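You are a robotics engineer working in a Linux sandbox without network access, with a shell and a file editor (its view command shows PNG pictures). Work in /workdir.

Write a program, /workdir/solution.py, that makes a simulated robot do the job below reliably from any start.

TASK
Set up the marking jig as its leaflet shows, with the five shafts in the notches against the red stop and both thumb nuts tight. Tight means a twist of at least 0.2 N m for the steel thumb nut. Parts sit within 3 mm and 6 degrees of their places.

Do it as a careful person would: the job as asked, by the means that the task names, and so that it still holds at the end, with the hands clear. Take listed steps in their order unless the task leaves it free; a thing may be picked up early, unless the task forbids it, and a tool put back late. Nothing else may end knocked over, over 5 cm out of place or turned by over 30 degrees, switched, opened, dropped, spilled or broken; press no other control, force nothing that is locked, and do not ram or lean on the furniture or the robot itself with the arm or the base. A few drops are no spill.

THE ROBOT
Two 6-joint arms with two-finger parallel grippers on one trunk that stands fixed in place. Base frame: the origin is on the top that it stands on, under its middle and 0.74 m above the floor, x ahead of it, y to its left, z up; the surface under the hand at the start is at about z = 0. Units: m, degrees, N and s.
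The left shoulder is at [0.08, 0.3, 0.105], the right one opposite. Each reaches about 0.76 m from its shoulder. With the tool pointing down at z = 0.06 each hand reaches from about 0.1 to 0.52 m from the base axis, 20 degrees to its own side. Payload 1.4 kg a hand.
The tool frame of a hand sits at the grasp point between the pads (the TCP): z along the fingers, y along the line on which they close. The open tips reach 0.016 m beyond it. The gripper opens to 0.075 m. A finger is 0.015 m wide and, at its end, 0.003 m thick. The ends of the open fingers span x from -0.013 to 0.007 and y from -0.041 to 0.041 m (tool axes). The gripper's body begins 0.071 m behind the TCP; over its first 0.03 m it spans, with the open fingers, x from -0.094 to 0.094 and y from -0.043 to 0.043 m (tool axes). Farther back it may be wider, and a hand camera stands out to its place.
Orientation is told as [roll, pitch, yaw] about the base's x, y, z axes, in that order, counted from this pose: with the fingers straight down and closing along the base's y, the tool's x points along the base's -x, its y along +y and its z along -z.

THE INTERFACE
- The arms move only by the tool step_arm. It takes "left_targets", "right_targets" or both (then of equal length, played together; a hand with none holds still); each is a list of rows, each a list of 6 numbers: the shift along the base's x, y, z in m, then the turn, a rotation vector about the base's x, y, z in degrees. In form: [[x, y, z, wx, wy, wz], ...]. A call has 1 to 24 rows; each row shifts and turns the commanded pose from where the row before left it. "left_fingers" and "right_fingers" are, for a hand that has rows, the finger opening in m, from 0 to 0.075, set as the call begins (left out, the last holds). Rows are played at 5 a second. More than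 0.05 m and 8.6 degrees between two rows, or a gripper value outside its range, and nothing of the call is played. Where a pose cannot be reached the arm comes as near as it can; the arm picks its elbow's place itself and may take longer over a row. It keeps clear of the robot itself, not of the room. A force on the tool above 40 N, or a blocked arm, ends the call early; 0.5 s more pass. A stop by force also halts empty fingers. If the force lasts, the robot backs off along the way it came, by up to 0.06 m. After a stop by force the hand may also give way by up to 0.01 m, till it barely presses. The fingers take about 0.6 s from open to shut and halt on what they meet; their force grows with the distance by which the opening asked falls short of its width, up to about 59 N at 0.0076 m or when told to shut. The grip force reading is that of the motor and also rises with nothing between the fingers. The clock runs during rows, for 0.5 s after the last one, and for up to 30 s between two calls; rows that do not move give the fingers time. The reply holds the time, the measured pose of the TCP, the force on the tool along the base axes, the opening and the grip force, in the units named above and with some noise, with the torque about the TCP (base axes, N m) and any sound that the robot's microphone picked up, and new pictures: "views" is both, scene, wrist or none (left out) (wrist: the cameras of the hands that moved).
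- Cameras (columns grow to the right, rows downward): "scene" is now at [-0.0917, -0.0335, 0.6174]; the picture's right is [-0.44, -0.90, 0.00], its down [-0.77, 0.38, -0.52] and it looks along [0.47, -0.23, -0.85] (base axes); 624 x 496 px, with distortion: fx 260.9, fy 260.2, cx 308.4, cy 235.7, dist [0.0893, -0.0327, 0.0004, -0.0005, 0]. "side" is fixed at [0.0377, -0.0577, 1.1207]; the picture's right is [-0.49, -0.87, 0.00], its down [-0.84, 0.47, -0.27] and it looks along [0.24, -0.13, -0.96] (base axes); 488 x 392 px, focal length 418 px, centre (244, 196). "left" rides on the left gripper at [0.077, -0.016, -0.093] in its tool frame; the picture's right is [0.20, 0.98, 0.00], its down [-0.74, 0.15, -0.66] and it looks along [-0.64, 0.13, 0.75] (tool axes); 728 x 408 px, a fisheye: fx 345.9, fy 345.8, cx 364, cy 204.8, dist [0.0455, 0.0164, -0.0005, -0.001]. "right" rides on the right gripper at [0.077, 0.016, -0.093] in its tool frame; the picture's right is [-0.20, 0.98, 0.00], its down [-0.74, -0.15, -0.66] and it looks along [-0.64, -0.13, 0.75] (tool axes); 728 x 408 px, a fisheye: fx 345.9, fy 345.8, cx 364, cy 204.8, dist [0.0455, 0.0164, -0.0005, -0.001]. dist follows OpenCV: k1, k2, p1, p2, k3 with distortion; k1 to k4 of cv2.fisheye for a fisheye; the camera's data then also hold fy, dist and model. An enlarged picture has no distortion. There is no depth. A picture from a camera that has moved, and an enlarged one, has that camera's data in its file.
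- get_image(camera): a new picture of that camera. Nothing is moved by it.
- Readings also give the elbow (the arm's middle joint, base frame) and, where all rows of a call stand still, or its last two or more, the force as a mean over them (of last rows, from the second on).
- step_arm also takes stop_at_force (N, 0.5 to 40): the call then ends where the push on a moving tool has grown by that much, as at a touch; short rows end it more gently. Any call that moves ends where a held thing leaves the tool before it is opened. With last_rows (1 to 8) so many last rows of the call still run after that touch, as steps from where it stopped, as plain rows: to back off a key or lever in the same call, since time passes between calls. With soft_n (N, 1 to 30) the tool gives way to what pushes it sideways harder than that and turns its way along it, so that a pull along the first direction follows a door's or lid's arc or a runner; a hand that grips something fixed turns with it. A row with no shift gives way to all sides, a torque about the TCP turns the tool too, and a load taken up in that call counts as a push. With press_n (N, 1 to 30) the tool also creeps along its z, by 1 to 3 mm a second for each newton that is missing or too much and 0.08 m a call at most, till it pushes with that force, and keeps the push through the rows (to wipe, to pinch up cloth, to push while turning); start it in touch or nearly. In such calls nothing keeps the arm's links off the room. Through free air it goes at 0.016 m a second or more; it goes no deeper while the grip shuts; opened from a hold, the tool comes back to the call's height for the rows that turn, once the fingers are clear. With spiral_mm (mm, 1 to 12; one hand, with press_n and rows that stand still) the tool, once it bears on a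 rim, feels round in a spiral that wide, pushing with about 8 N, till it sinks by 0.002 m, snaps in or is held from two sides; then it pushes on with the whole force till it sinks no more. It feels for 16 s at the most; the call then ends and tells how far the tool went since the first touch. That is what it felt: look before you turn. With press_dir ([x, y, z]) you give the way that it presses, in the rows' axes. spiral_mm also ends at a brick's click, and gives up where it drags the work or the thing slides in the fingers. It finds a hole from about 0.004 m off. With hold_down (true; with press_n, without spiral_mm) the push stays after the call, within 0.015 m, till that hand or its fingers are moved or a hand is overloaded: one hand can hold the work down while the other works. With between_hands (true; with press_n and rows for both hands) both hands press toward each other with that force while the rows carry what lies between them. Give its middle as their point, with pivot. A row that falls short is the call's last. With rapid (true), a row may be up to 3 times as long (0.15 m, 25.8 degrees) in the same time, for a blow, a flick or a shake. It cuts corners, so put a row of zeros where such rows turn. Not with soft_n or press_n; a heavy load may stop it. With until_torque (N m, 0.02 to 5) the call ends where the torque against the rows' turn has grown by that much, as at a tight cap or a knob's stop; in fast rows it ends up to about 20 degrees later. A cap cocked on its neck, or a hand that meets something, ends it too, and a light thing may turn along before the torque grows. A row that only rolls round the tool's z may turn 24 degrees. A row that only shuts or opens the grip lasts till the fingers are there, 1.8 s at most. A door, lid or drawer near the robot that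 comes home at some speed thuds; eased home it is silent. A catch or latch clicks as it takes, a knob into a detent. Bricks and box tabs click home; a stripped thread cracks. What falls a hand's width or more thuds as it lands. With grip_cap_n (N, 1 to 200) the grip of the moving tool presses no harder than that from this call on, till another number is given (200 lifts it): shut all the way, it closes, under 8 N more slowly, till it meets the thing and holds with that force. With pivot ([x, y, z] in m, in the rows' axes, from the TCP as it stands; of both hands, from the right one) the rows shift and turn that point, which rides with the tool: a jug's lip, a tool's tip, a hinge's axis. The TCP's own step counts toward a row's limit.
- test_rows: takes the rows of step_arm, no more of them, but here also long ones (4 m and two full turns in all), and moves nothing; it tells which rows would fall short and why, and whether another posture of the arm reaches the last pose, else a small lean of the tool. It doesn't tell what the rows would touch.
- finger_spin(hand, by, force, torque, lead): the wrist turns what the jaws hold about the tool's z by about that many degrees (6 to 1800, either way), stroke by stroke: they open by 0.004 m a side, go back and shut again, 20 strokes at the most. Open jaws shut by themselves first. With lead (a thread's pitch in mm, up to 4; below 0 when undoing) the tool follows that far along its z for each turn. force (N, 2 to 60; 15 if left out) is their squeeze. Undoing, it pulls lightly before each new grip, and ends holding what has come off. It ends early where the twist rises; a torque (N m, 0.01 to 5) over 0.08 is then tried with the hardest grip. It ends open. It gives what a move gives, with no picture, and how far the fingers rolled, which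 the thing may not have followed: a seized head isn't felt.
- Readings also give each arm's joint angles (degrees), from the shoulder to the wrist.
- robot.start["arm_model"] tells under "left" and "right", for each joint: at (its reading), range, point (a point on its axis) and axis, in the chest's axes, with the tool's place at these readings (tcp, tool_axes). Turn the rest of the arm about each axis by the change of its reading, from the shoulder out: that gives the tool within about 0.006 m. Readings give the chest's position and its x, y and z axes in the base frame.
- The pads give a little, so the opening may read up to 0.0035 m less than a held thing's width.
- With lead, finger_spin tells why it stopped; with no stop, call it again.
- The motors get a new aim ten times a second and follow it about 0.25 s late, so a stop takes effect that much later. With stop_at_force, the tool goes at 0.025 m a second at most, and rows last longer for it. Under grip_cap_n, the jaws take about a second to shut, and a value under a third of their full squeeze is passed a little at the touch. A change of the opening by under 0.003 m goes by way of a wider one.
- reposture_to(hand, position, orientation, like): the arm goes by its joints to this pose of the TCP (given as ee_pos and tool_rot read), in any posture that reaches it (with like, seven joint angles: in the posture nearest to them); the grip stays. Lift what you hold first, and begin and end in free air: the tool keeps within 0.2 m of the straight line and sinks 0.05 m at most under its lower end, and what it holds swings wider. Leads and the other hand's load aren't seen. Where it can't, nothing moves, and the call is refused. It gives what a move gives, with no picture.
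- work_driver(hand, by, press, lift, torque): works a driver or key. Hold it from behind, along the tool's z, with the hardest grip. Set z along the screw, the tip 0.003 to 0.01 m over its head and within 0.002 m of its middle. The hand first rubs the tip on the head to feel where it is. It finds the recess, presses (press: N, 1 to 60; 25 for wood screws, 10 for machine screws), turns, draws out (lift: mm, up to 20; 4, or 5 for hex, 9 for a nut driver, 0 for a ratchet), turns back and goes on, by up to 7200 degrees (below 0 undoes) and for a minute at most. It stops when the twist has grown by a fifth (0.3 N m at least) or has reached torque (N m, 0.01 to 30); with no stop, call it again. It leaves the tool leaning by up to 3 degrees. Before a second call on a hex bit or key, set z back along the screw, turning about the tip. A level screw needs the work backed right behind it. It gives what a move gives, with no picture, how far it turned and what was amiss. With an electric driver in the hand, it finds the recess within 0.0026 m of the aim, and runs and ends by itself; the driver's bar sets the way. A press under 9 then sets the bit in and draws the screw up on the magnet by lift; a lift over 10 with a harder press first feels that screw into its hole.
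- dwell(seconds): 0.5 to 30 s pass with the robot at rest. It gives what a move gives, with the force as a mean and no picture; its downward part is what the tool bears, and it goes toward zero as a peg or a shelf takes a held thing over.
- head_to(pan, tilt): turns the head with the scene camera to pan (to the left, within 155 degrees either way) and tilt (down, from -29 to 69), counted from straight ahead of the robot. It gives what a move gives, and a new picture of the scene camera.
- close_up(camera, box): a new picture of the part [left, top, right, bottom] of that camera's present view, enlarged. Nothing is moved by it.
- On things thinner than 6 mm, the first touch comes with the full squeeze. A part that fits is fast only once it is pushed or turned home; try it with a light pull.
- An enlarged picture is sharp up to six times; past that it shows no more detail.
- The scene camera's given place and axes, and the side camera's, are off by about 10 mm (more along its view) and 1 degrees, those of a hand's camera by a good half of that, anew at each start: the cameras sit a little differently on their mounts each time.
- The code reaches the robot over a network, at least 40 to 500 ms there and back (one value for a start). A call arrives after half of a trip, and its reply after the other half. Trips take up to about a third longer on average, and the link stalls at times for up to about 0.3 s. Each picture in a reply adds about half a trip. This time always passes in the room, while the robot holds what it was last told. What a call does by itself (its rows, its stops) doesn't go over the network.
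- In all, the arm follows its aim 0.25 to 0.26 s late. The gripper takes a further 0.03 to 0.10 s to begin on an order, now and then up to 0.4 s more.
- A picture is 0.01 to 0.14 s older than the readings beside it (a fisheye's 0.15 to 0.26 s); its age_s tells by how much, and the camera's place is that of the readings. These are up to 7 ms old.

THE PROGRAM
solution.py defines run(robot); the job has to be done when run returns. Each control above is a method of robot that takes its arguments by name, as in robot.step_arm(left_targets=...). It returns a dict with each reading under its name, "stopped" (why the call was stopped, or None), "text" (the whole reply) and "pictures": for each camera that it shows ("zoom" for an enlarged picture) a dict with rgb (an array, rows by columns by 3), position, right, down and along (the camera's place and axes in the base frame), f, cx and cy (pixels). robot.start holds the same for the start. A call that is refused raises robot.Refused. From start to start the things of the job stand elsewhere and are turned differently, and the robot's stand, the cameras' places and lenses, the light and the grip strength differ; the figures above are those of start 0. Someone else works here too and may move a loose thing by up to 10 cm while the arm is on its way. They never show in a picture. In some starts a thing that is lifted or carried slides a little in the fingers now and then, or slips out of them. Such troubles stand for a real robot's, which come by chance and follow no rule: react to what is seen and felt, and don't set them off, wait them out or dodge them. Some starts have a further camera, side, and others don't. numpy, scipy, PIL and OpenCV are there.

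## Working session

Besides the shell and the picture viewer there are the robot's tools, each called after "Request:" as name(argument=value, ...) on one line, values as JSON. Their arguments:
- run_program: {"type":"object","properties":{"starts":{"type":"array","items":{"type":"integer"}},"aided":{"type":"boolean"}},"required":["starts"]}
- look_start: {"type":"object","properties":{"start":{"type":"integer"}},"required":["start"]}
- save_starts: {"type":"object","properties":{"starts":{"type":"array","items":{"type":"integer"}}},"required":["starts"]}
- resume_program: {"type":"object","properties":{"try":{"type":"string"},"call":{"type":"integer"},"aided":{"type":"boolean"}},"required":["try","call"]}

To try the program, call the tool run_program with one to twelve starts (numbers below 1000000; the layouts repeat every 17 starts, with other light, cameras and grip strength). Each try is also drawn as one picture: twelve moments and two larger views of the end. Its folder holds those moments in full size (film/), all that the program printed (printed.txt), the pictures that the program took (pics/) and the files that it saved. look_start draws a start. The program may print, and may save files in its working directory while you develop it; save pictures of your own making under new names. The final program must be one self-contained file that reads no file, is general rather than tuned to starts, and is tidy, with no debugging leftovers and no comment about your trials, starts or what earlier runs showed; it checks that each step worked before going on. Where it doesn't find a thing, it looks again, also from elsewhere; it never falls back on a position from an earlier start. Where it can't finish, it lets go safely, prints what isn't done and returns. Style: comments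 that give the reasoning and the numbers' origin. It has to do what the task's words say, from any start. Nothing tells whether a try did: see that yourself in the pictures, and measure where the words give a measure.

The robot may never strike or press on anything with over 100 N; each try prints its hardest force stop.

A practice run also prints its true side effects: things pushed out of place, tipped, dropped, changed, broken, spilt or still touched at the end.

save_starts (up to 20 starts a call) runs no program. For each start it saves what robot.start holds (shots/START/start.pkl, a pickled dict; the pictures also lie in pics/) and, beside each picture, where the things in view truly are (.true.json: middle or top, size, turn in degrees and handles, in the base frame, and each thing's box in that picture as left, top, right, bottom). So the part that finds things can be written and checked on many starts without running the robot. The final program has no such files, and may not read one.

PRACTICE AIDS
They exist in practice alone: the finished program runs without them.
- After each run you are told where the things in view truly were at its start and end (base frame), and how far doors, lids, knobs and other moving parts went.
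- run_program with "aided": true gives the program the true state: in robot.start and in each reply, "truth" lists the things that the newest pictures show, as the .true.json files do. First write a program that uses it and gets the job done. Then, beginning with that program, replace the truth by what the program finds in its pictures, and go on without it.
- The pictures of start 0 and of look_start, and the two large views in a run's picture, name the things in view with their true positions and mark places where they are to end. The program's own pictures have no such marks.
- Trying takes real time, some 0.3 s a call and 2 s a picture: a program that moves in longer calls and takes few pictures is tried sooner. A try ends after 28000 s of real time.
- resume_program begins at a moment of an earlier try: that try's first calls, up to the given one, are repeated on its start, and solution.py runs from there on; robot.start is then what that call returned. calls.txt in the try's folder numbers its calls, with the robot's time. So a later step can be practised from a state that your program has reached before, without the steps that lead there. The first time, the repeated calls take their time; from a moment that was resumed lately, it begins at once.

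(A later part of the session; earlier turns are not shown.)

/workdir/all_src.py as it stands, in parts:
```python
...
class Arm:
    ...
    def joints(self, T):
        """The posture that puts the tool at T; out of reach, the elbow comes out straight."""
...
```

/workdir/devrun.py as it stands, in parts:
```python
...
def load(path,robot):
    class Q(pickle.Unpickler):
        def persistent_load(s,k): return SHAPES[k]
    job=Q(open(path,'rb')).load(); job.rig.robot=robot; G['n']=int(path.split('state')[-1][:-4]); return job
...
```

```bash
cd /workdir/runs/008_start0; ls | head -40; cut -c1-260 log.txt
```

```text
calls.txt
film
film.png
k0024.jpg
k0027.jpg
k0035.jpg
k0038.jpg
k0043.jpg
k0046.jpg
k0051.jpg
k0056.jpg
k0058.jpg
k0061.jpg
k0064.jpg
k0070.jpg
log.txt
pics
printed.txt
s0020.jpg
solution.py
state20.pkl
state61.pkl
[1 5s]   . step_arm  l19[-145.3 5.5 407.2 1.0 -113.1 0.2] ->[249.1 304.3 510.0][178.8 -69.5 -177.7] F[-0 -1 4] M[0.05 0.12 0.11] w75.0 r19[-153.5 -4.5 395.8 -1.0 -112.0 -0.1] ->[244.3 -302.5 512.3][-179.2 -69.6 178.3] F[1 -0 0] M[0.01 0.00 0.04] w75.0 left joi
[2 6s]   . step_arm left_fingers=0.075 l3[0.0 0.0 0.0 0.0 0.0 0.0] ->[249.0 304.0 510.3][178.8 -69.4 -177.8] F[0 -0 1] M[0.05 0.03 0.05] w75.0 left joints allow a turn about the tool's z of: [0.0, 0.0]
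[4 8s]   . step_arm left_fingers=0.04 l3[0.0 0.0 0.0 0.0 0.0 0.0] ->[249.2 303.5 510.1][178.9 -69.5 -178.1] F[0 0 -0] M[0.00 -0.03 0.01] w40.0 left joints allow a turn about the tool's z of: [0.0, 0.0]
[5 8s] CAL left True [0.7 0.7 -1.4 -0.0 0.1 0.1]
[6 10s]   . step_arm right_fingers=0.075 r3[0.0 0.0 0.0 0.0 0.0 0.0] ->[244.2 -302.2 512.4][-179.2 -69.6 178.5] F[0 -0 -1] M[-0.05 -0.01 0.02] w75.0 right joints allow a turn about the tool's z of: [0.0, 0.0]
[8 12s]   . step_arm right_fingers=0.04 r3[0.0 0.0 0.0 0.0 0.0 0.0] ->[244.0 -301.9 512.8][-179.5 -69.4 179.0] F[0 -0 -1] M[0.01 -0.01 0.02] w40.1 right joints allow a turn about the tool's z of: [0.0, 0.0]
[9 12s] CAL right True [2.8 -1.6 3.2 0.0 -0.4 0.0]
[9 12s] SURVEY
[10 14s]   . head_to pan=0 tilt=60 
[20 14s] THINGS plate[313 -270 0] board[422 -5 -0] rack[286 -10 0] leaflet[504 -343 0] leaflet[533 472 0] bar[423 -282 6] stop[404 -546 14] rail[178 -477 11] rail[327 -520 11] shaft[155 -134 6] shaft[371 147 6] shaft[290 22 18] shaft[285 -42 18] shaft[139 8 6]
[20 14s] SAVED leg
[20 14s] LEG dowel right cost0.2 last=True from[395 53 21] tilt1 to[256 -310 21] tilt0 grip[-0 -1 18] cpu73
[20 14s] PICK
[21 49s]   . step_arm right_fingers=0.018000000000000002 r12[70.3 3.9 -334.8 0.0 81.9 1.2] ->[316.8 -296.2 179.0][0.1 -29.3 0.2] F[1 -0 2] M[-0.08 -0.08 -0.02] w18.1 right joints allow a turn about the tool's z of: [120.0, -130.0]
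[22 55s]   . step_arm right_fingers=0.018000000000000002 r24[86.5 328.7 -49.8 -39.1 10.2 148.7] ->[401.4 30.7 129.0][-6.3 1.9 154.5] F[4 4 1] M[0.03 0.05 -0.07] w18.1 right joints allow a turn about the tool's z of: [20.0, -10.0]
[23 56s]   . step_arm right_fingers=0.018000000000000002 r3[-8.3 19.2 -8.5 -1.1 0.3 6.7] ->[396.2 52.0 122.6][-6.1 2.4 161.0] F[1 0 1] M[0.09 -0.05 0.01] w18.1 right joints allow a turn about the tool's z of: [10.0, 0.0]
[24 56s]     see rack s0.65 n513 z2.7 off[-8.3 34.1 0.1 5.5 -0.9 -0.7] sd[15.6 16.7 10.2 2.6 2.4 2.5]>[0.2 0.1 0.2 0.1 0.1 0.1]
[24 56s]     see board s0.66 n300 z3.9 off[-0.8 0.9 -1.2 0.2 0.1 0.6] sd[0.6 0.3 0.7 0.3 0.2 0.2]>[0.1 0.1 0.2 0.2 0.2 0.1]
[24 56s]     see shaft s0.43 n82 z2.0 off[-1.3 0.3 2.1 0.1 0.4 -0.1] sd[0.7 0.2 1.1 3.0 0.4 0.2]>[0.2 0.1 0.3 3.0 0.3 0.2]
[24 56s]     see dowel s0.75 n23 z0.6 off[-0.2 0.5 0.2 0.2 -0.3 0.0] sd[1.2 1.0 0.7 1.0 1.2 1.3]>[0.4 0.3 0.6 0.8 1.0 1.3]
[24 56s]   look cpu0.5 tool[404.9 29.1 115.5] dowel@plate[328.4 -55.4 20.6] x[0.996 0.089 0.015] z[-0.015 0.002 1.000] TRUE[327.9 -53.6 21.0] tilt0
[25 58s]   . step_arm  r3[-11.7 26.0 -53.5 1.5 3.6 0.1] ->[383.1 74.5 66.9][-4.9 -1.5 161.6] F[6 6 2] M[-0.10 0.03 0.05] w18.1 right joints allow a turn about the tool's z of: [40.0, 0.0]
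[26 59s]   . step_arm  r2[1.6 2.0 7.1 1.5 -1.0 -0.2] ->[384.1 76.3 68.0][-5.7 -1.2 161.7] F[1 -0 0] M[0.00 -0.02 0.01] w18.1 right joints allow a turn about the tool's z of: [40.0, 0.0]
[27 59s]     see rack s0.77 n524 z3.3 off[0.1 1.1 -1.3 -0.0 -0.1 0.2] sd[0.8 0.8 0.6 0.1 0.1 0.1]>[0.2 0.1 0.1 0.1 0.1 0.1]
[27 59s]     see board s0.83 n229 z1.9 off[-0.1 0.0 -0.4 -0.2 0.0 -0.0] sd[0.3 0.2 0.3 0.2 0.2 0.1]>[0.1 0.1 0.2 0.1 0.1 0.1]
[27 59s]     see shaft s0.64 n85 z0.6 off[-0.2 -0.0 0.3 0.1 0.1 0.1] sd[0.7 0.1 1.1 3.0 0.4 0.2]>[0.2 0.1 0.3 3.0 0.4 0.2]
[27 59s]     see dowel s0.58 n29 z0.3 off[-0.1 -0.3 0.0 0.0 -0.1 -0.0] sd[1.1 1.1 0.5 1.1 1.2 1.5]>[0.5 0.3 0.5 0.9 1.2 1.5]
[27 59s]   look cpu0.4 tool[394.3 50.1 62.3] dowel@plate[328.1 -55.2 20.6] x[0.996 0.088 0.017] z[-0.017 0.004 1.000] TRUE[327.9 -53.6 21.0] tilt0
[28 60s]   . step_arm  r2[2.6 2.9 4.1 0.4 -1.1 -0.2] ->[387.3 81.7 77.2][-7.3 -0.5 161.4] F[3 3 2] M[-0.01 0.00 0.01] w18.1 right joints allow a turn about the tool's z of: [40.0, -10.0]
[29 62s]   . step_arm  r4[-5.3 -5.1 -38.8 -1.7 1.3 0.2] ->[382.0 76.1 38.5][-5.6 -1.1 161.3] F[-0 -0 -0] M[0.04 0.01 0.00] w18.1 right joints allow a turn about the tool's z of: [60.0, -10.0]
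[30 63s]   . step_arm  r2[1.6 2.7 7.8 0.5 -0.4 0.7] ->[383.6 78.4 45.5][-6.1 -0.8 161.7] F[-1 -1 -1] M[-0.01 -0.01 -0.03] w18.1 right joints allow a turn about the tool's z of: [50.0, 0.0]
[31 64s]   . step_arm  r2[-1.3 0.5 -3.4 0.3 0.5 -0.6] ->[383.1 78.7 44.9][-6.2 -1.0 161.7] F[2 3 1] M[-0.07 0.04 -0.02] w18.1 right joints allow a turn about the tool's z of: [60.0, -10.0]
[32 65s]   . step_arm  r2[1.4 -1.0 -0.3 -0.3 -0.4 -0.2] ->[382.4 77.5 41.5][-6.0 -1.1 161.3] F[0 1 -0] M[-0.01 0.02 -0.02] w18.1 right joints allow a turn about the tool's z of: [60.0, -10.0]
[33 67s]   . step_arm right_fingers=0.0 r3[0.0 0.0 0.0 0.0 0.0 0.0] ->[382.7 78.3 42.9][-6.1 -1.1 161.4] F[-1 -2 -1] M[0.00 0.01 -0.02] w6.5 right joints allow a turn about the tool's z of: [60.0, -10.0]
[34 68s]   . step_arm  r4[3.3 -3.2 27.0 -0.0 -0.1 -0.0] ->[385.3 76.5 69.1][-6.2 -0.9 161.1] F[-2 -1 -0] M[0.01 -0.03 -0.03] w6.5 right joints allow a turn about the tool's z of: [40.0, 0.0]
[35 68s]     see dowel* s0.53 n24 z0.4 off[0.1 -0.2 -0.2 -0.6 -0.4 -0.0] sd[1.0 1.3 1.0 1.8 1.8 1.8]>[0.5 0.4 0.8 1.1 0.8 1.8]
[35 68s]     see rack s0.77 n566 z1.8 off[1.5 -1.1 -1.1 -0.1 0.1 -0.1] sd[1.5 1.5 1.5 0.3 0.3 0.3]>[0.2 0.1 0.2 0.1 0.1 0.1]
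[35 68s]     see board s0.91 n220 z2.3 off[-0.3 -0.3 -0.2 0.0 0.0 -0.1] sd[0.2 0.2 0.3 0.1 0.1 0.1]>[0.1 0.1 0.2 0.1 0.1 0.0]
[35 68s]     see shaft s0.51 n89 z0.7 off[-0.4 0.1 0.7 0.0 0.2 -0.0] sd[0.7 0.1 1.1 3.0 0.4 0.2]>[0.2 0.1 0.2 3.0 0.3 0.2]
[35 68s]   look cpu0.4 tool[394.0 52.0 64.0] held[-0.1 -0.3 16.7] z[-0.01 -0.01 -1.00] dowel@plate[327.6 -55.2 47.3] x[0.997 0.083 0.011] z[-0.012 0.014 1.000] TRUE[327.0 -54.7 49.0] tilt1
[35 68s] INSERT
[36 74s]   . step_arm  r24[-116.6 -370.4 12.0 4.2 8.2 -157.7] ->[270.6 -296.0 79.8][1.3 -3.6 3.5] F[5 -0 2] M[0.03 0.08 0.08] w6.5 right joints allow a turn about the tool's z of: [130.0, -120.0]
[37 76s]   . step_arm  r3[-11.1 -4.6 -4.4 0.3 0.2 -6.8] ->[259.1 -299.6 75.6][1.7 -3.3 -3.6] F[2 -0 1] M[-0.03 0.00 0.03] w6.5 right joints allow a turn about the tool's z of: [120.0, -130.0]
[38 76s]     see dowel* s0.76 n23 z0.4 off[-0.0 -0.0 -0.1 0.3 -0.1 -0.0] sd[0.7 0.3 1.0 1.1 1.2 1.8]>[0.6 0.2 0.9 0.8 0.6 1.8]
[38 76s]     see rail s0.79 n264 z2.8 off[1.8 -1.5 9.4 -1.0 -1.3 -0.1] sd[3.4 2.4 4.4 0.6 0.6 0.2]>[0.3 0.5 0.3 0.2 0.3 0.2]
[38 76s]     see rail s0.82 n178 z1.0 off[0.0 -0.5 -0.2 0.0 -0.1 0.1] sd[0.5 0.7 1.0 0.2 0.4 0.2]>[0.1 0.4 0.4 0.1 0.2 0.1]
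[38 76s]     see plate s0.82 n624 z3.7 off[-0.5 0.9 2.2 0.3 -0.0 0.0] sd[0.4 0.4 0.7 0.1 0.1 0.1]>[0.1 0.0 0.1 0.1 0.1 0.0]
[38 76s]   look cpu0.4 tool[259.8 -310.1 74.8] held[0.0 -0.3 16.6] z[-0.01 -0.01 -1.00] dowel@plate[-45.3 48.3 57.0] x[-0.939 -0.342 -0.028] z[-0.021 -0.023 1.000] TRUE[-44.5 49.3 60.0] tilt1
[39 77s]   . step_arm  r3[-4.0 2.6 -21.7 -1.2 -1.2 0.5] ->[256.3 -297.2 53.7][0.7 -4.7 -3.2] F[1 1 1] M[0.00 0.03 -0.03] w6.5 right joints allow a turn about the tool's z of: [120.0, -130.0]
[40 78s]   . step_arm  r2[-0.4 -2.0 -2.0 0.4 0.6 -0.1] ->[255.7 -299.0 52.7][1.0 -4.6 -3.3] F[0 1 1] M[-0.02 0.07 -0.01] w6.5 right joints allow a turn about the tool's z of: [120.0, -130.0]
[41 80s]   . step_arm  r2[1.2 0.9 2.2 -0.7 0.1 -0.1] ->[255.7 -298.5 52.7][0.6 -4.6 -3.2] F[-1 -0 -0] M[0.02 -0.02 0.00] w6.5 right joints allow a turn about the tool's z of: [120.0, -130.0]
[42 80s]   . step_arm  r2[0.7 -0.4 0.4 0.6 0.0 -0.6] ->[256.7 -299.0 54.1][0.7 -4.7 -3.7] F[-1 0 -2] M[0.01 0.01 -0.01] w6.5 right joints allow a turn about the tool's z of: [120.0, -130.0]
[43 80s]     see dowel* s0.88 n22 z0.3 off[0.0 -0.0 0.1 0.1 -0.3 0.0] sd[0.7 0.3 1.1 0.8 1.2 1.8]>[0.6 0.2 0.9 0.6 0.7 1.8]
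[43 80s]     see rail s0.80 n256 z1.5 off[-0.2 -0.1 0.1 -0.2 -0.1 -0.0] sd[0.7 0.6 0.6 0.2 0.2 0.1]>[0.3 0.3 0.2 0.1 0.2 0.1]
[43 80s]     see rail s0.79 n137 z1.0 off[-0.0 -0.2 -0.1 0.0 -0.0 0.1] sd[0.2 0.4 0.4 0.1 0.3 0.1]>[0.1 0.3 0.3 0.1 0.2 0.1]
[43 80s]     see plate s0.80 n580 z1.3 off[0.0 0.0 0.2 0.0 0.1 -0.0] sd[0.2 0.2 0.3 0.1 0.1 0.1]>[0.1 0.0 0.1 0.0 0.1 0.0]
[43 80s]   look cpu0.4 tool[257.1 -309.7 52.9] held[0.0 -0.3 16.5] z[-0.01 -0.01 -1.00] dowel@plate[-45.5 50.2 35.2] x[-0.940 -0.340 -0.003] z[-0.006 0.007 1.000] TRUE[-44.6 50.3 38.0] tilt1
[44 82s]   . step_arm  r2[-4.2 0.9 -2.0 -0.7 0.9 0.7] ->[255.5 -298.1 53.9][0.3 -4.4 -3.3] F[1 -1 0] M[-0.01 -0.03 -0.01] w6.5 right joints allow a turn about the tool's z of: [120.0, -130.0]
[45 83s]   . step_arm  r2[2.3 -1.0 -1.1 0.6 -0.3 -0.0] ->[255.8 -298.2 52.9][0.7 -4.2 -3.4] F[-1 0 0] M[-0.03 0.03 -0.05] w6.5 right joints allow a turn about the tool's z of: [120.0, -130.0]
[46 83s]     see dowel* s0.81 n22 z0.2 off[-0.0 -0.0 -0.0 0.1 -0.0 0.0] sd[0.7 0.2 1.1 0.6 1.2 1.8]>[0.7 0.2 0.9 0.5 0.7 1.8]
[46 83s]     see rail s0.79 n256 z0.9 off[0.2 -0.0 -0.1 -0.0 -0.1 0.0] sd[0.3 0.3 0.3 0.1 0.2 0.1]>[0.2 0.3 0.1 0.1 0.2 0.1]
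[46 83s]     see rail s0.80 n142 z0.5 off[0.0 -0.1 -0.1 -0.0 -0.0 0.0] sd[0.2 0.3 0.3 0.1 0.2 0.1]>[0.1 0.2 0.3 0.1 0.2 0.1]
[46 83s]     see plate s0.78 n579 z1.2 off[0.1 -0.0 0.1 0.0 0.0 0.0] sd[0.1 0.1 0.2 0.1 0.1 0.0]>[0.1 0.0 0.1 0.0 0.1 0.0]
[46 83s]   look cpu0.4 tool[255.8 -308.9 52.1] held[0.0 -0.3 16.5] z[-0.01 -0.01 -1.00] dowel@plate[-44.9 51.5 34.3] x[-0.938 -0.345 -0.007] z[-0.007 -0.001 1.000] TRUE[-44.7 52.3 37.0] tilt1
[47 85s]   . step_arm  r2[-2.1 0.4 2.3 -0.8 -0.0 -0.0] ->[254.5 -297.7 54.3][0.1 -4.2 -3.3] F[-0 -1 -0] M[0.03 -0.03 0.02] w6.5 right joints allow a turn about the tool's z of: [120.0, -130.0]
[48 86s]   . step_arm  r2[3.0 -1.4 -2.9 0.8 -0.1 -0.0] ->[255.9 -299.5 53.0][0.5 -4.3 -3.3] F[-1 0 0] M[-0.05 0.06 -0.01] w6.5 right joints allow a turn about the tool's z of: [120.0, -130.0]
[49 87s]   . step_arm  r2[2.6 1.6 1.6 -0.4 -0.4 -0.1] ->[257.9 -298.1 53.2][0.5 -4.2 -3.3] F[-1 -1 0] M[-0.02 0.00 0.01] w6.5 right joints allow a turn about the tool's z of: [120.0, -130.0]
[50 88s]   . step_arm  r2[-3.8 -1.9 -0.6 -0.0 -0.0 -0.5] ->[256.1 -300.1 53.0][0.5 -4.2 -3.7] F[2 0 -1] M[-0.01 -0.03 0.04] w6.5 right joints allow a turn about the tool's z of: [120.0, -130.0]
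[51 88s]     see dowel* s0.89 n23 z0.1 off[-0.0 -0.0 0.0 0.0 0.0 -0.0] sd[0.7 0.2 1.1 0.6 1.2 1.8]>[0.7 0.2 0.9 0.5 0.6 1.8]
[51 88s]     see rail s0.80 n263 z1.8 off[-0.3 -0.4 0.4 -0.1 -0.1 -0.0] sd[0.4 0.4 0.4 0.1 0.2 0.1]>[0.2 0.3 0.2 0.1 0.2 0.1]
[51 88s]     see rail s0.80 n142 z0.7 off[-0.0 -0.1 -0.1 -0.0 -0.0 0.0] sd[0.2 0.3 0.3 0.1 0.2 0.1]>[0.1 0.2 0.3 0.1 0.2 0.1]
[51 88s]     see plate s0.80 n571 z1.6 off[0.1 -0.0 0.1 0.0 0.0 -0.0] sd[0.1 0.1 0.2 0.1 0.1 0.0]>[0.1 0.0 0.1 0.0 0.1 0.0]
[51 88s]   look cpu0.4 tool[256.2 -310.1 51.9] held[0.1 -0.3 16.5] z[-0.01 -0.02 -1.00] dowel@plate[-46.2 50.8 34.0] x[-0.940 -0.342 -0.004] z[-0.004 -0.001 1.000] TRUE[-45.6 51.2 37.0] tilt1
[52 90s]   . step_arm  r2[-3.1 2.7 1.2 -0.2 0.4 0.7] ->[252.8 -297.8 53.8][0.2 -4.3 -3.3] F[2 -1 0] M[0.02 0.01 -0.03] w6.5 right joints allow a turn about the tool's z of: [120.0, -130.0]
[53 91s]   . step_arm  r2[7.0 -1.7 -0.4 0.6 -0.4 -0.1] ->[255.9 -299.4 53.0][0.5 -4.3 -3.4] F[-1 1 -1] M[-0.03 0.01 -0.02] w6.5 right joints allow a turn about the tool's z of: [120.0, -130.0]
[54 92s]   . step_arm  r2[-1.9 1.1 0.4 -0.5 0.5 -0.1] ->[256.2 -298.1 53.5][0.0 -4.2 -3.3] F[-3 -1 -2] M[0.11 -0.03 0.08] w6.5 right joints allow a turn about the tool's z of: [120.0, -130.0]
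[55 93s]   . step_arm  r2[-0.4 -1.3 -0.8 0.8 -0.5 -0.1] ->[257.0 -300.2 53.8][0.6 -4.3 -3.4] F[2 0 0] M[-0.03 -0.01 0.01] w6.5 right joints allow a turn about the tool's z of: [120.0, -130.0]
[56 93s]     see dowel* s0.80 n22 z0.2 off[-0.0 -0.0 -0.0 0.1 0.1 -0.0] sd[0.7 0.2 1.1 0.5 1.2 1.8]>[0.7 0.2 1.0 0.4 0.6 1.8]
[56 93s]     see rail s0.80 n264 z1.7 off[0.5 0.5 -0.2 -0.0 -0.1 0.1] sd[0.5 0.4 0.5 0.1 0.2 0.1]>[0.2 0.3 0.1 0.1 0.1 0.1]
[56 93s]     see rail s0.81 n140 z0.7 off[-0.0 -0.1 -0.1 -0.0 -0.0 0.0] sd[0.2 0.3 0.3 0.1 0.2 0.1]>[0.1 0.2 0.3 0.1 0.2 0.1]
[56 93s]     see plate s0.80 n582 z1.3 off[0.1 0.1 0.2 0.1 0.0 -0.0] sd[0.1 0.1 0.2 0.1 0.1 0.0]>[0.1 0.0 0.1 0.0 0.1 0.0]
[56 93s]   look cpu0.4 tool[257.0 -310.5 52.5] held[0.1 -0.3 16.6] z[-0.01 -0.02 -1.00] dowel@plate[-46.4 50.0 34.6] x[-0.939 -0.345 -0.007] z[-0.008 -0.000 1.000] TRUE[-45.6 50.2 37.0] tilt1
[57 95s]   . step_arm  r3[-0.5 0.0 -18.1 0.0 0.4 0.0] ->[255.1 -300.0 37.5][1.1 -3.8 -3.6] F[-0 -0 3] M[-0.04 -0.07 0.00] w6.5 right joints allow a turn about the tool's z of: [120.0, -130.0]
[58 95s]     see dowel* s0.00 n5 z0.0 off[0.0 0.0 0.0 0.0 0.0 0.0] sd[0.7 0.2 1.1 0.5 1.2 1.8]>[0.7 0.2 1.1 0.5 1.2 1.8]
[58 95s]     see dowel* s0.00 n5 z0.0 off[0.0 0.0 0.0 0.0 0.0 0.0] sd[1.7 0.3 3.2 1.1 5.1 2.1]>[1.7 0.3 3.2 1.1 5.1 2.1]
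[58 95s]     see rail s0.79 n253 z1.9 off[-0.5 -0.5 0.1 -0.0 -0.0 -0.0] sd[0.4 0.4 0.4 0.1 0.1 0.1]>[0.2 0.3 0.1 0.1 0.1 0.1]
[58 95s]     see rail s0.71 n108 z0.5 off[0.1 -0.1 -0.0 -0.0 0.0 0.0] sd[0.2 0.3 0.3 0.1 0.2 0.1]>[0.1 0.2 0.3 0.1 0.2 0.1]
[58 95s]     see plate s0.74 n531 z1.5 off[0.2 -0.1 -0.1 0.0 -0.0 -0.0] sd[0.1 0.1 0.2 0.1 0.1 0.0]>[0.1 0.1 0.1 0.0 0.1 0.0]
[58 95s]   look cpu0.2 tool[255.0 -309.8 36.9] held[0.1 -0.3 16.6] z[-0.01 -0.02 -1.00] dowel@plate[-45.7 52.2 19.1] x[-0.939 -0.343 -0.018] z[-0.015 -0.010 1.000] TRUE[-44.8 53.3 22.0] tilt0
[58 95s] RELEASE
[59 97s]   . step_arm right_fingers=0.018000000000000002 r3[0.0 0.0 0.0 0.0 0.0 0.0] ->[253.8 -299.9 36.1][1.0 -3.9 -3.5] F[-1 2 0] M[0.00 0.01 -0.06] w17.5 right joints allow a turn about the tool's z of: [120.0, -130.0]
[60 98s]   . step_arm  r3[0.9 0.4 38.0 0.0 -0.4 -0.5] ->[255.9 -299.4 70.4][1.1 -4.2 -4.0] F[-0 1 -0] M[0.02 -0.04 -0.04] w17.5 right joints allow a turn about the tool's z of: [120.0, -130.0]
[61 98s]     see rail s0.78 n266 z0.8 off[-0.4 0.2 0.5 -0.1 -0.1 0.0] sd[1.6 1.3 1.6 0.3 0.3 0.2]>[0.3 0.4 0.2 0.1 0.2 0.2]
[61 98s]     see plate s0.81 n602 z0.9 off[-0.1 -0.0 0.3 0.1 0.1 0.0] sd[0.8 0.4 0.6 0.1 0.2 0.1]>[0.1 0.1 0.1 0.0 0.1 0.0]
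[61 98s]     see rail s0.82 n171 z0.9 off[-0.1 0.0 -0.0 -0.0 -0.0 -0.0] sd[0.1 0.2 0.3 0.1 0.2 0.1]>[0.1 0.2 0.2 0.1 0.1 0.0]
[61 98s]     see dowel s0.93 n28 z0.7 off[-0.5 0.3 0.4 -1.0 -0.3 0.0] sd[1.8 0.8 3.3 1.5 5.2 2.3]>[1.2 0.3 1.7 0.9 2.9 2.3]
[61 98s]   look cpu0.4 tool[256.1 -309.5 69.2] dowel@plate[-45.5 52.7 19.5] x[-0.939 -0.343 0.000] z[0.001 -0.003 1.000] TRUE[-44.8 53.3 22.0] tilt0
[61 98s] SAVED leg
[61 98s] LEG dowel right cost0.4 last=True from[450 53 20] tilt7 to[262 -220 22] tilt8 grip[0 0 18] cpu78
[61 98s] PICK
[62 104s]   . step_arm right_fingers=0.018000000000000002 r24[185.6 351.4 54.5 -18.0 -13.2 157.4] ->[441.4 52.7 129.7][-11.5 8.1 154.0] F[4 5 2] M[0.00 0.03 -0.11] w17.5 right joints allow a turn about the tool's z of: [20.0, -10.0]
[63 106s]   . step_arm right_fingers=0.018000000000000002 r3[-7.0 23.1 -1.7 -0.9 -0.9 6.7] ->[435.5 74.4 127.5][-10.8 9.6 160.7] F[-2 -3 -2] M[0.05 0.02 -0.01] w17.5 right joints allow a turn about the tool's z of: [20.0, 0.0]
[64 106s]     see rack s0.78 n484 z1.9 off[1.5 1.3 -0.9 0.1 -0.1 0.1] sd[1.2 1.3 1.1 0.2 0.2 0.2]>[0.3 0.1 0.2 0.1 0.1 0.1]
[64 106s]     see board s0.85 n388 z2.1 off[-0.3 -0.0 -0.0 -0.1 -0.1 0.0] sd[0.3 0.2 0.4 0.1 0.1 0.1]>[0.1 0.1 0.2 0.1 0.1 0.0]
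[64 106s]     see nut s0.62 n91 z0.6 off[-0.5 -0.0 0.5 -0.3 -0.1 0.0] sd[0.9 0.2 1.0 1.1 0.9 5.0]>[0.1 0.1 0.2 0.9 0.7 5.0]
[64 106s]     see dowel s0.59 n25 z1.3 off[0.9 -0.6 -0.4 -0.3 0.7 -0.0] sd[1.2 1.0 0.6 1.0 1.2 1.3]>[0.3 0.3 0.6 0.9 1.0 1.3]
[64 106s]   look cpu0.5 tool[443.8 50.2 120.1] dowel@plate[331.6 -112.6 19.6] x[0.997 0.083 0.002] z[-0.001 -0.012 1.000] TRUE[332.8 -109.4 21.0] tilt0
[65 107s]   . step_arm  r3[8.6 0.7 -59.4 -4.1 5.3 -0.6] ->[453.3 89.0 71.8][-8.5 7.6 160.9] F[-7 -7 -3] M[0.25 -0.26 -0.02] w17.5 right joints allow a turn about the tool's z of: [0.0, 0.0]
[66 109s]   . step_arm  r3[-15.7 -11.0 -2.6 -2.8 2.4 -0.1] ->[439.5 77.2 62.0][-4.7 5.9 161.2] F[2 2 0] M[0.20 -0.23 0.00] w17.5 right joints allow a turn about the tool's z of: [10.0, 0.0]
[67 110s]   . step_arm  r2[6.6 -3.4 8.2 0.1 -1.1 -0.0] ->[446.0 77.0 74.8][-6.3 7.2 160.9] F[-2 -3 -2] M[0.29 -0.22 -0.01] w17.5 right joints allow a turn about the tool's z of: [0.0, 0.0]
[68 111s]   . step_arm  r2[-8.9 2.4 -11.6 -1.0 1.9 0.2] ->[440.2 77.4 63.3][-4.9 5.9 161.2] F[-8 -11 -4] M[0.36 -0.40 -0.02] w17.5 right joints allow a turn about the tool's z of: [0.0, 0.0]
[69 112s]   . step_arm  r2[5.2 -4.5 8.7 -0.1 -1.0 -0.0] ->[446.1 80.0 72.5][-6.5 7.1 160.9] F[-1 2 -1] M[0.42 -0.30 0.00] w17.5 right joints allow a turn about the tool's z of: [0.0, 0.0]
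[70 112s]     see rack s0.71 n368 z4.6 off[0.1 -1.3 2.5 -0.3 0.4 -0.1] sd[0.7 0.7 0.8 0.1 0.1 0.1]>[0.4 0.1 0.2 0.1 0.1 0.1]
[70 112s]     see board s0.86 n353 z2.7 off[0.8 0.3 0.5 -0.1 -0.0 0.0] sd[0.4 0.2 0.4 0.1 0.1 0.1]>[0.1 0.1 0.2 0.1 0.1 0.0]
[70 112s]     see nut s0.57 n104 z0.7 off[-0.6 0.0 0.6 -0.1 -0.2 0.0] sd[0.9 0.2 1.0 1.1 0.9 5.0]>[0.1 0.1 0.2 0.8 0.7 5.0]
[70 112s]     see dowel s0.60 n25 z1.3 off[-1.1 0.7 0.1 -0.1 -0.1 0.0] sd[1.1 1.0 0.6 1.1 1.2 1.4]>[0.5 0.3 0.6 0.8 1.1 1.4]
[70 112s]   look cpu0.4 tool[453.8 55.4 65.6] dowel@plate[332.2 -111.4 19.7] x[0.996 0.085 -0.000] z[0.001 -0.011 1.000] TRUE[332.8 -109.4 21.0] tilt0
[71 114s]   . step_arm  r2[-7.5 -0.1 -4.2 -0.2 0.0 0.6] ->[429.2 65.0 63.5][-1.9 5.6 161.9] F[2 3 0] M[0.14 -0.08 -0.02] w17.5 right joints allow a turn about the tool's z of: [10.0, 0.0]
[72 115s]   . step_arm  r4[13.5 9.1 -23.9 2.2 -0.7 -0.7] ->[435.8 65.6 46.4][-2.1 5.4 161.3] F[1 0 2] M[-0.04 0.02 0.01] w17.5 right joints allow a turn about the tool's z of: [20.0, 0.0]
[73 116s]   . step_arm  r3[2.3 13.9 -2.5 2.0 -1.5 0.7] ->[438.9 75.0 46.0][-3.8 6.1 161.4] F[-2 -3 1] M[-0.04 0.04 0.04] w17.7 right joints allow a turn about the tool's z of: [20.0, 0.0]
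[74 117s]   . step_arm  r2[5.3 -1.0 1.8 1.0 -0.6 -0.4] ->[442.7 77.2 41.1][-4.6 6.4 161.3] F[0 2 1] M[-0.08 0.01 -0.01] w17.6 right joints allow a turn about the tool's z of: [20.0, 0.0]
[75 118s]   . step_arm  r2[-4.9 1.9 4.6 0.1 0.3 0.0] ->[438.6 78.2 40.0][-4.5 5.7 161.3] F[1 1 -1] M[-0.04 0.00 0.02] w17.6 right joints allow a turn about the tool's z of: [20.0, 0.0]
[76 120s]   . step_arm right_fingers=0.0 r3[0.0 0.0 0.0 0.0 0.0 0.0] ->[438.6 78.3 40.3][-4.5 5.8 161.3] F[0 0 -1] M[-0.08 0.00 -0.02] w0.0 right joints allow a turn about the tool's z of: [20.0, 0.0]
[76 120s] TROUBLE the fingers are 0 mm apart on the dowel
[76 120s] Traceback (most recent call last):
  File "solution.py", line 8, in run
    for seat in step: job.fill(seat)
                      ~~~~~~~~^^^^^^
  File "/workdir/all_src.py", line 1715, in fill
    self.carry_out(self.plan(seat), seat)
    ~~~~~~~~~~~~~~^^^^^^^^^^^^^^^^^^^^^^^
  File "/workdir/devrun.py", line 32, in g
    r=f(self,*a,**k)
  File "/workdir/all_src.py", line 1703, in carry_out
    self.pick(leg)
    ~~~~~~~~~^^^^^
  File "/workdir/devrun.py", line 32, in g
    r=f(self,*a,**k)
  File "/workdir/all_src.py", line 1622, in pick
    self.feel(hand)
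    ~~~~~~~~~^^^^^^
  File "/workdir/all_src.py", line 1606, in feel
    raise Trouble(f"the fingers are {hand.width / MM:.0f} mm apart on the {hand.held.kind}")
lib.Trouble: the fingers are 0 mm apart on the dowel
```

```bash
cd /workdir/runs/008_start0; sed -n '26,28p' calls.txt | cut -c1-600; cd /workdir; python - <<'E'
import pickle,numpy as np
np.set_printoptions(suppress=True,precision=2,linewidth=200)
for r in ('007_start0',):
    o=pickle.load(open(f'runs/{r}/out.pkl','rb'))
    for t in o: print(t[0],t[1]-o[0][1],t[1]-t[2])
E
```

```text
26 58.9 s step_arm
27 59.0 s close_up
28 60.5 s step_arm
go [0. 0. 0. 0. 0. 0.] [ 0.16 -0.38 -0.13  0.02  0.3   0.16]
step [0.15 0.15 0.15 0.15 0.15 0.15] [ 0.01 -0.23 -0.08 -0.03  0.35  0.11]
step [0.3 0.3 0.3 0.3 0.3 0.3] [ 0.16 -0.08 -0.03  0.12  0.3   0.26]
step [0.45 0.45 0.45 0.45 0.45 0.45] [ 0.21  0.17 -0.08  0.37  0.35  0.41]
step [0.6 0.6 0.6 0.6 0.6 0.6] [-0.04  0.02 -0.03  0.32 -0.    0.26]
step [0.75 0.75 0.75 0.75 0.75 0.75] [ 0.11 -0.03  0.02  0.27  0.25  0.01]
step [0.9 0.9 0.9 0.9 0.9 0.9] [ 0.16  0.02 -0.23  0.42  0.4   0.26]
step [1.05 1.05 1.05 1.05 1.05 1.05] [-0.09  0.17 -0.38  0.47  0.15  0.11]
step [0.9 0.9 0.9 0.9 0.9 0.9] [-0.04  0.12 -0.43  0.22  0.1   0.16]
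step [0.75 0.75 0.75 0.75 0.75 0.75] [-0.09 -0.03 -0.38  0.07  0.05  0.01]
step [0.6 0.6 0.6 0.6 0.6 0.6] [-0.24 -0.18 -0.13 -0.18 -0.1  -0.14]
step [0.45 0.45 0.45 0.45 0.45 0.45] [-0.39 -0.33 -0.28 -0.23 -0.25 -0.29]
step [0.3 0.3 0.3 0.3 0.3 0.3] [-0.34 -0.18 -0.23 -0.48 -0.3  -0.24]
step [0.15 0.15 0.15 0.15 0.15 0.15] [-0.29 -0.23 -0.38 -0.33 -0.35 -0.29]
step [0. 0. 0. 0. 0. 0.] [-0.24 -0.28 -0.23 -0.38 -0.4  -0.34]
step [-0.15 -0.15 -0.15 -0.15 -0.15 -0.15] [-0.29 -0.33 -0.38 -0.23 -0.25 -0.09]
step [-0.3 -0.3 -0.3 -0.3 -0.3 -0.3] [-0.14 -0.48 -0.03 -0.38 -0.2  -0.24]
step [-0.45 -0.45 -0.45 -0.45 -0.45 -0.45] [-0.09 -0.53 -0.08 -0.53 -0.35 -0.29]
step [-0.6 -0.6 -0.6 -0.6 -0.6 -0.6] [-0.24 -0.58 -0.03 -0.48 -0.2  -0.44]
step [-0.75 -0.75 -0.75 -0.75 -0.75 -0.75] [-0.29 -0.33 -0.18 -0.43 -0.25 -0.39]
step [-0.9 -0.9 -0.9 -0.9 -0.9 -0.9] [-0.24 -0.48 -0.23 -0.28 -0.3  -0.54]
step [-1.05 -1.05 -1.05 -1.05 -1.05 -1.05] [-0.19 -0.43 -0.38 -0.23 -0.25 -0.29]
step [-0.9 -0.9 -0.9 -0.9 -0.9 -0.9] [-0.14 -0.28 -0.23  0.02 -0.2  -0.14]
step [-0.75 -0.75 -0.75 -0.75 -0.75 -0.75] [-0.09 -0.03 -0.18  0.17 -0.05  0.01]
step [-0.6 -0.6 -0.6 -0.6 -0.6 -0.6] [-0.04  0.02 -0.03  0.22 -0.1   0.06]
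step [-0.45 -0.45 -0.45 -0.45 -0.45 -0.45] [-0.09  0.17 -0.08  0.27  0.15  0.21]
step [-0.3 -0.3 -0.3 -0.3 -0.3 -0.3] [0.16 0.32 0.07 0.12 0.3  0.36]
step [-0.15 -0.15 -0.15 -0.15 -0.15 -0.15] [0.01 0.07 0.12 0.17 0.25 0.41]
step [0. 0. 0. 0. 0. 0.] [ 0.06 -0.08  0.27 -0.08  0.2  -0.04]
plain [ 0.09 -0.09  0.45  0.07 -0.37  0.25] [ 0.15 -0.17  0.32  0.09 -0.08  0.21]
plain [ 0.91  0.66 -0.49 -0.89 -0.44  0.03] [ 0.07  0.18 -0.12 -0.47 -0.14 -0.01]
plain [-1.63 -0.15 -0.87 -0.51 -0.38 -0.22] [-0.07 -0.43 -0.2   0.   -0.08 -0.06]
plain [ 0.29  0.73 -0.09  0.96 -0.47  0.25] [ 0.35  0.05  0.38  0.07 -0.07  0.2 ]
plain [ 0.63  0.07 -0.52 -0.65 -0.32  0.15] [ 0.19 -0.32 -0.05 -0.43  0.08  0.21]
plain [-0.71 -0.15 -0.11  0.38  0.15  0.25] [ 0.05 -0.13  0.06  0.2   0.35  0.41]
plain [-0.46 -0.09  0.55  1.05 -0.88  1.06] [ 0.2   0.03  0.32 -0.14 -0.18  0.42]
plain [ 0.94  0.55  0.19 -0.22  1.02  1.37] [ 0.1   0.47 -0.05 -0.4   0.22  0.23]
dither [ 1.26  0.92  0.25 -0.85 -0.    0.46] [-0.28  0.04 -0.28 -0.13 -0.01 -0.08]
dither [-0.9   0.28  0.3   0.49 -0.83 -0.46] [ 0.16 -0.1   0.07 -0.2  -0.13  0.29]
dither [-0.31 -0.82  1.22 -0.35  0.23 -0.18] [ 0.15 -0.1  -0.21  0.17  0.03  0.08]
dither [ 1.11  0.92  0.44 -1.54  0.04  0.48] [ 0.07 -0.16 -0.09  0.17  0.13  0.14]
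dither [ 0.7  -0.43  1.28 -0.92 -0.46  0.65] [-0.24 -0.11 -0.26  0.19 -0.17  0.01]
dither [ 0.03  1.4   0.13 -0.44 -0.26 -0.76] [-0.11 -0.18 -0.1   0.27  0.13 -0.01]
dither [-0.89  0.44  0.41  0.91 -0.53  1.18] [ 0.07  0.06 -0.12  0.12  0.07  0.04]
dither [-0.2   1.1  -0.3  -0.51  0.17  0.72] [-0.24  0.02  0.07 -0.1   0.17 -0.02]
fast [ 0.11 -0.41 -0.94 -0.98  0.35  0.69] [-0.23 -0.59  0.53 -0.06  0.05 -0.05]
fast [-0.12 -0.75  0.61 -0.9  -0.5   0.43] [ 0.05 -0.13 -0.02  0.02 -0.1   0.09]
fast [-1.58  0.27 -0.41  0.08 -0.05  0.14] [-0.02  0.19 -0.14  0.19  0.14  0.1 ]
fast [ 0.49 -0.53  0.99  0.51  0.59  0.82] [-0.25 -0.01 -0.24 -0.07  0.09 -0.23]
fast [ 0.55  0.59  0.05 -1.   -0.09 -0.54] [-0.09  0.11 -0.38 -0.08  0.1  -0.08]
fast [-1.    0.18 -0.4  -0.72 -0.73  0.19] [-0.04 -0.   -0.33  0.4   0.07  0.24]
wait [-1.    0.18 -0.4  -0.72 -0.73  0.19] [-0.04 -0.   -0.33  0.4   0.07  0.24]
wait [-1.    0.18 -0.4  -0.72 -0.73  0.19] [-0.04 -0.   -0.33  0.4   0.07  0.24]
wait [-1.    0.18 -0.4  -0.72 -0.73  0.19] [-0.04 -0.   -0.33  0.4   0.07  0.24]
```

```bash
cd /workdir; cat > t21.py <<'E'
from lib import *
import pickle,re
o=pickle.load(open('runs/007_start0/out.pkl','rb')); A=Arm(-1); q0=A.joints(o[0][4]); pa=None
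for t in o[:46]:
    c,a=A.joints(t[4]),A.joints(t[3]); print(t[0],np.degrees(c-q0),np.degrees(a-q0),np.degrees(c-a),(t[4]-t[3])[:3,3]*1e3)
E
python t21.py
```

```text
go [0. 0. 0. 0. 0. 0.] [-0.12  0.42  0.03 -0.    0.25  0.12] [ 0.12 -0.42 -0.03  0.   -0.25 -0.12] [ 0.1 -0.   2. ]
step [ 0.15  0.15  0.15  0.15 -0.15 -0.15] [ 0.14  0.42  0.22  0.25  0.18 -0.04] [ 0.01 -0.27 -0.07 -0.1  -0.33 -0.11] [ 0.95 -0.58  1.33]
step [ 0.3  0.3  0.3  0.3 -0.3 -0.3] [ 0.21  0.35  0.33  0.17 -0.04 -0.01] [ 0.09 -0.05 -0.03  0.13 -0.26 -0.29] [-0.3  -0.18  0.38]
step [ 0.45  0.45  0.45  0.45 -0.45 -0.45] [ 0.23  0.36  0.56  0.06 -0.11 -0.03] [ 0.22  0.09 -0.11  0.39 -0.34 -0.42] [-1.15  0.02  0.23]
step [ 0.6  0.6  0.6  0.6 -0.6 -0.6] [ 0.67  0.55  0.67  0.23 -0.58 -0.37] [-0.07  0.05 -0.07  0.37 -0.02 -0.23] [-1.01 -0.58  0.31]
step [ 0.75  0.75  0.75  0.75 -0.75 -0.75] [ 0.68  0.81  0.78  0.46 -0.48 -0.67] [ 0.07 -0.06 -0.04  0.29 -0.27 -0.08] [-0.87 -0.7   0.59]
step [ 0.9  0.9  0.9  0.9 -0.9 -0.9] [ 0.79  0.81  1.17  0.52 -0.54 -0.68] [ 0.11  0.09 -0.27  0.38 -0.36 -0.23] [-0.23 -0.42  0.79]
step [ 1.05  1.05  1.05  1.05 -1.05 -1.05] [ 1.16  0.86  1.46  0.63 -0.91 -0.94] [-0.11  0.19 -0.41  0.42 -0.14 -0.11] [ 0.41 -0.76  0.9 ]
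step [ 0.9  0.9  0.9  0.9 -0.9 -0.9] [ 0.89  0.79  1.4   0.62 -0.85 -0.77] [ 0.01  0.11 -0.5   0.28 -0.05 -0.13] [1.07 0.38 1.49]
step [ 0.75  0.75  0.75  0.75 -0.75 -0.75] [ 0.9   0.78  1.2   0.67 -0.69 -0.78] [-0.15 -0.03 -0.45  0.08 -0.06  0.03] [ 1.93 -0.3   1.79]
step [ 0.6  0.6  0.6  0.6 -0.6 -0.6] [ 0.86  0.79  0.74  0.81 -0.7  -0.75] [-0.26 -0.19 -0.14 -0.21  0.1   0.15] [ 1.79 -0.58  1.21]
step [ 0.45  0.45  0.45  0.45 -0.45 -0.45] [ 0.84  0.76  0.74  0.75 -0.73 -0.74] [-0.39 -0.31 -0.29 -0.3   0.28  0.29] [ 2.85 -0.48  2.23]
step [ 0.3  0.3  0.3  0.3 -0.3 -0.3] [ 0.59  0.59  0.47  0.8  -0.54 -0.58] [-0.29 -0.29 -0.17 -0.5   0.24  0.28] [3.   0.02 1.58]
step [ 0.15  0.15  0.15  0.15 -0.15 -0.15] [ 0.41  0.46  0.46  0.5  -0.48 -0.5 ] [-0.26 -0.31 -0.31 -0.35  0.33  0.35] [2.85 0.32 2.33]
step [0. 0. 0. 0. 0. 0.] [ 0.21  0.31  0.24  0.42 -0.42 -0.41] [-0.21 -0.31 -0.24 -0.42  0.42  0.41] [2.7 0.7 2.1]
step [-0.15 -0.15 -0.15 -0.15  0.15  0.15] [ 0.16  0.29  0.15  0.13 -0.13  0.04] [-0.31 -0.44 -0.3  -0.28  0.28  0.11] [ 2.65 -0.02  2.98]
step [-0.3 -0.3 -0.3 -0.3  0.3  0.3] [-0.22  0.16 -0.24  0.05  0.1   0.12] [-0.08 -0.46 -0.06 -0.35  0.2   0.18] [1.59 0.54 2.18]
step [-0.45 -0.45 -0.45 -0.45  0.45  0.45] [-0.37  0.12 -0.43  0.06  0.13  0.17] [-0.08 -0.57 -0.02 -0.51  0.32  0.28] [1.93 0.9  2.49]
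step [-0.6 -0.6 -0.6 -0.6  0.6  0.6] [-0.37 -0.05 -0.49 -0.21  0.39  0.17] [-0.23 -0.55 -0.11 -0.39  0.21  0.43] [ 2.16 -0.24  2.81]
step [-0.75 -0.75 -0.75 -0.75  0.75  0.75] [-0.45 -0.44 -0.58 -0.39  0.5   0.36] [-0.3  -0.31 -0.17 -0.36  0.25  0.39] [ 2.39 -0.4   1.94]
step [-0.9 -0.9 -0.9 -0.9  0.9  0.9] [-0.69 -0.37 -0.69 -0.6   0.63  0.39] [-0.21 -0.53 -0.21 -0.3   0.27  0.51] [ 2.12 -0.07  3.19]
step [-1.05 -1.05 -1.05 -1.05  1.05  1.05] [-0.84 -0.68 -0.6  -0.85  0.82  0.75] [-0.21 -0.37 -0.44 -0.2   0.23  0.31] [2.75 0.16 3.45]
step [-0.9 -0.9 -0.9 -0.9  0.9  0.9] [-0.75 -0.66 -0.64 -0.89  0.69  0.75] [-0.15 -0.24 -0.25 -0.01  0.21  0.15] [1.12 0.03 2.19]
step [-0.75 -0.75 -0.75 -0.75  0.75  0.75] [-0.62 -0.67 -0.56 -0.97  0.69  0.73] [-0.13 -0.08 -0.19  0.22  0.06  0.02] [ 0.09 -0.5   1.24]
step [-0.6 -0.6 -0.6 -0.6  0.6  0.6] [-0.56 -0.63 -0.53 -0.88  0.53  0.77] [-0.04  0.03 -0.07  0.28  0.07 -0.17] [-0.84 -0.14  0.31]
step [-0.45 -0.45 -0.45 -0.45  0.45  0.45] [-0.45 -0.69 -0.24 -0.83  0.61  0.65] [-0.    0.24 -0.21  0.38 -0.16 -0.2 ] [-0.47 -0.5  -0.11]
step [-0.3 -0.3 -0.3 -0.3  0.3  0.3] [-0.44 -0.6  -0.33 -0.42  0.63  0.64] [ 0.14  0.3   0.03  0.12 -0.33 -0.34] [-0.51 -0.16 -1.52]
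step [-0.15 -0.15 -0.15 -0.15  0.15  0.15] [-0.21 -0.24 -0.23 -0.38  0.37  0.51] [ 0.06  0.09  0.08  0.22 -0.22 -0.36] [-1.15 -0.42 -0.62]
step [0. 0. 0. 0. 0. 0.] [-0.08  0.07 -0.28  0.03  0.26 -0.02] [ 0.08 -0.07  0.28 -0.03 -0.26  0.02] [-1.  -0.7 -0.8]
plain [ 0.09 -0.09  0.45  0.07  0.37 -0.25] [-0.08  0.08  0.12  0.03  0.28 -0.02] [ 0.17 -0.17  0.33  0.04  0.09 -0.24] [-1.97  0.75 -0.36]
plain [ 0.91  0.66 -0.49 -0.89  0.44 -0.03] [ 0.86  0.52 -0.38 -0.45  0.32 -0.06] [ 0.06  0.14 -0.11 -0.43  0.12  0.03] [ 2.    1.3  -0.53]
plain [-1.63 -0.15 -0.87 -0.51  0.38  0.22] [-1.61  0.31 -0.64 -0.49  0.27  0.21] [-0.02 -0.47 -0.23 -0.02  0.11  0.01] [0.94 0.53 3.11]
plain [ 0.29  0.73 -0.09  0.96  0.47 -0.25] [-0.06  0.73 -0.48  0.89  0.36 -0.04] [ 0.35 -0.    0.39  0.07  0.1  -0.21] [-2.6   1.44 -1.29]
plain [ 0.63  0.07 -0.52 -0.65  0.32 -0.15] [ 0.45  0.36 -0.45 -0.22  0.32  0.05] [ 0.18 -0.29 -0.07 -0.43 -0.   -0.2 ] [1.64 1.65 1.35]
plain [-0.71 -0.15 -0.11  0.38 -0.15 -0.25] [-0.75  0.   -0.1   0.13  0.22  0.15] [ 0.05 -0.15 -0.01  0.25 -0.37 -0.4 ] [-0.72 -0.79  0.83]
plain [-0.46 -0.09  0.55  1.05  0.88 -1.06] [-0.68 -0.09  0.19  1.23  0.76 -0.61] [ 0.22  0.    0.36 -0.19  0.13 -0.45] [-1.25  1.49 -1.41]
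plain [ 0.94  0.55  0.19 -0.22 -1.02 -1.37] [ 0.79  0.08  0.25  0.14 -0.79 -1.19] [ 0.16  0.46 -0.07 -0.36 -0.23 -0.18] [ 1.68  0.82 -2.23]
dither [ 1.26  0.92  0.25 -0.85  0.   -0.46] [ 1.56  0.95  0.49 -0.69 -0.07 -0.56] [-0.3  -0.03 -0.24 -0.16  0.07  0.1 ] [ 2.16 -0.72  0.94]
dither [-0.9   0.28  0.3   0.49  0.83  0.46] [-1.04  0.46  0.16  0.72  0.72  0.84] [ 0.13 -0.19  0.14 -0.23  0.11 -0.38] [0.04 1.32 0.21]
dither [-0.31 -0.82  1.22 -0.35 -0.23  0.18] [-0.44 -0.72  1.39 -0.49 -0.26  0.24] [ 0.13 -0.1  -0.18  0.15  0.03 -0.06] [-0.09  0.79  1.23]
dither [ 1.11  0.92  0.44 -1.54 -0.04 -0.48] [ 1.03  1.07  0.58 -1.77  0.06 -0.33] [ 0.08 -0.14 -0.13  0.22 -0.1  -0.15] [-0.38  0.13  1.29]
dither [ 0.7  -0.43  1.28 -0.92  0.46 -0.65] [ 0.87 -0.32  1.49 -1.08  0.35 -0.67] [-0.17 -0.12 -0.22  0.16  0.12  0.02] [ 0.5  -0.39  1.48]
dither [ 0.03  1.4   0.13 -0.44  0.26  0.76] [ 0.09  1.57  0.27 -0.72  0.44  0.81] [-0.06 -0.17 -0.14  0.28 -0.18 -0.05] [-0.25 -0.9   1.48]
dither [-0.89  0.44  0.41  0.91  0.53 -1.18] [-0.95  0.42  0.56  0.73  0.58 -1.14] [ 0.06  0.03 -0.15  0.17 -0.05 -0.04] [-0.11  0.15  0.55]
dither [-0.2   1.1  -0.3  -0.52 -0.17 -0.72] [ 0.01  1.16 -0.45 -0.39 -0.   -0.71] [-0.21 -0.05  0.14 -0.12 -0.17 -0.01] [ 0.4  -1.51 -0.4 ]
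fast [ 0.11 -0.41 -0.94 -0.98 -0.35 -0.69] [ 0.33  0.18 -1.39 -0.91 -0.28 -0.72] [-0.22 -0.59  0.45 -0.07 -0.07  0.03] [-1.19 -1.81  1.06]
```

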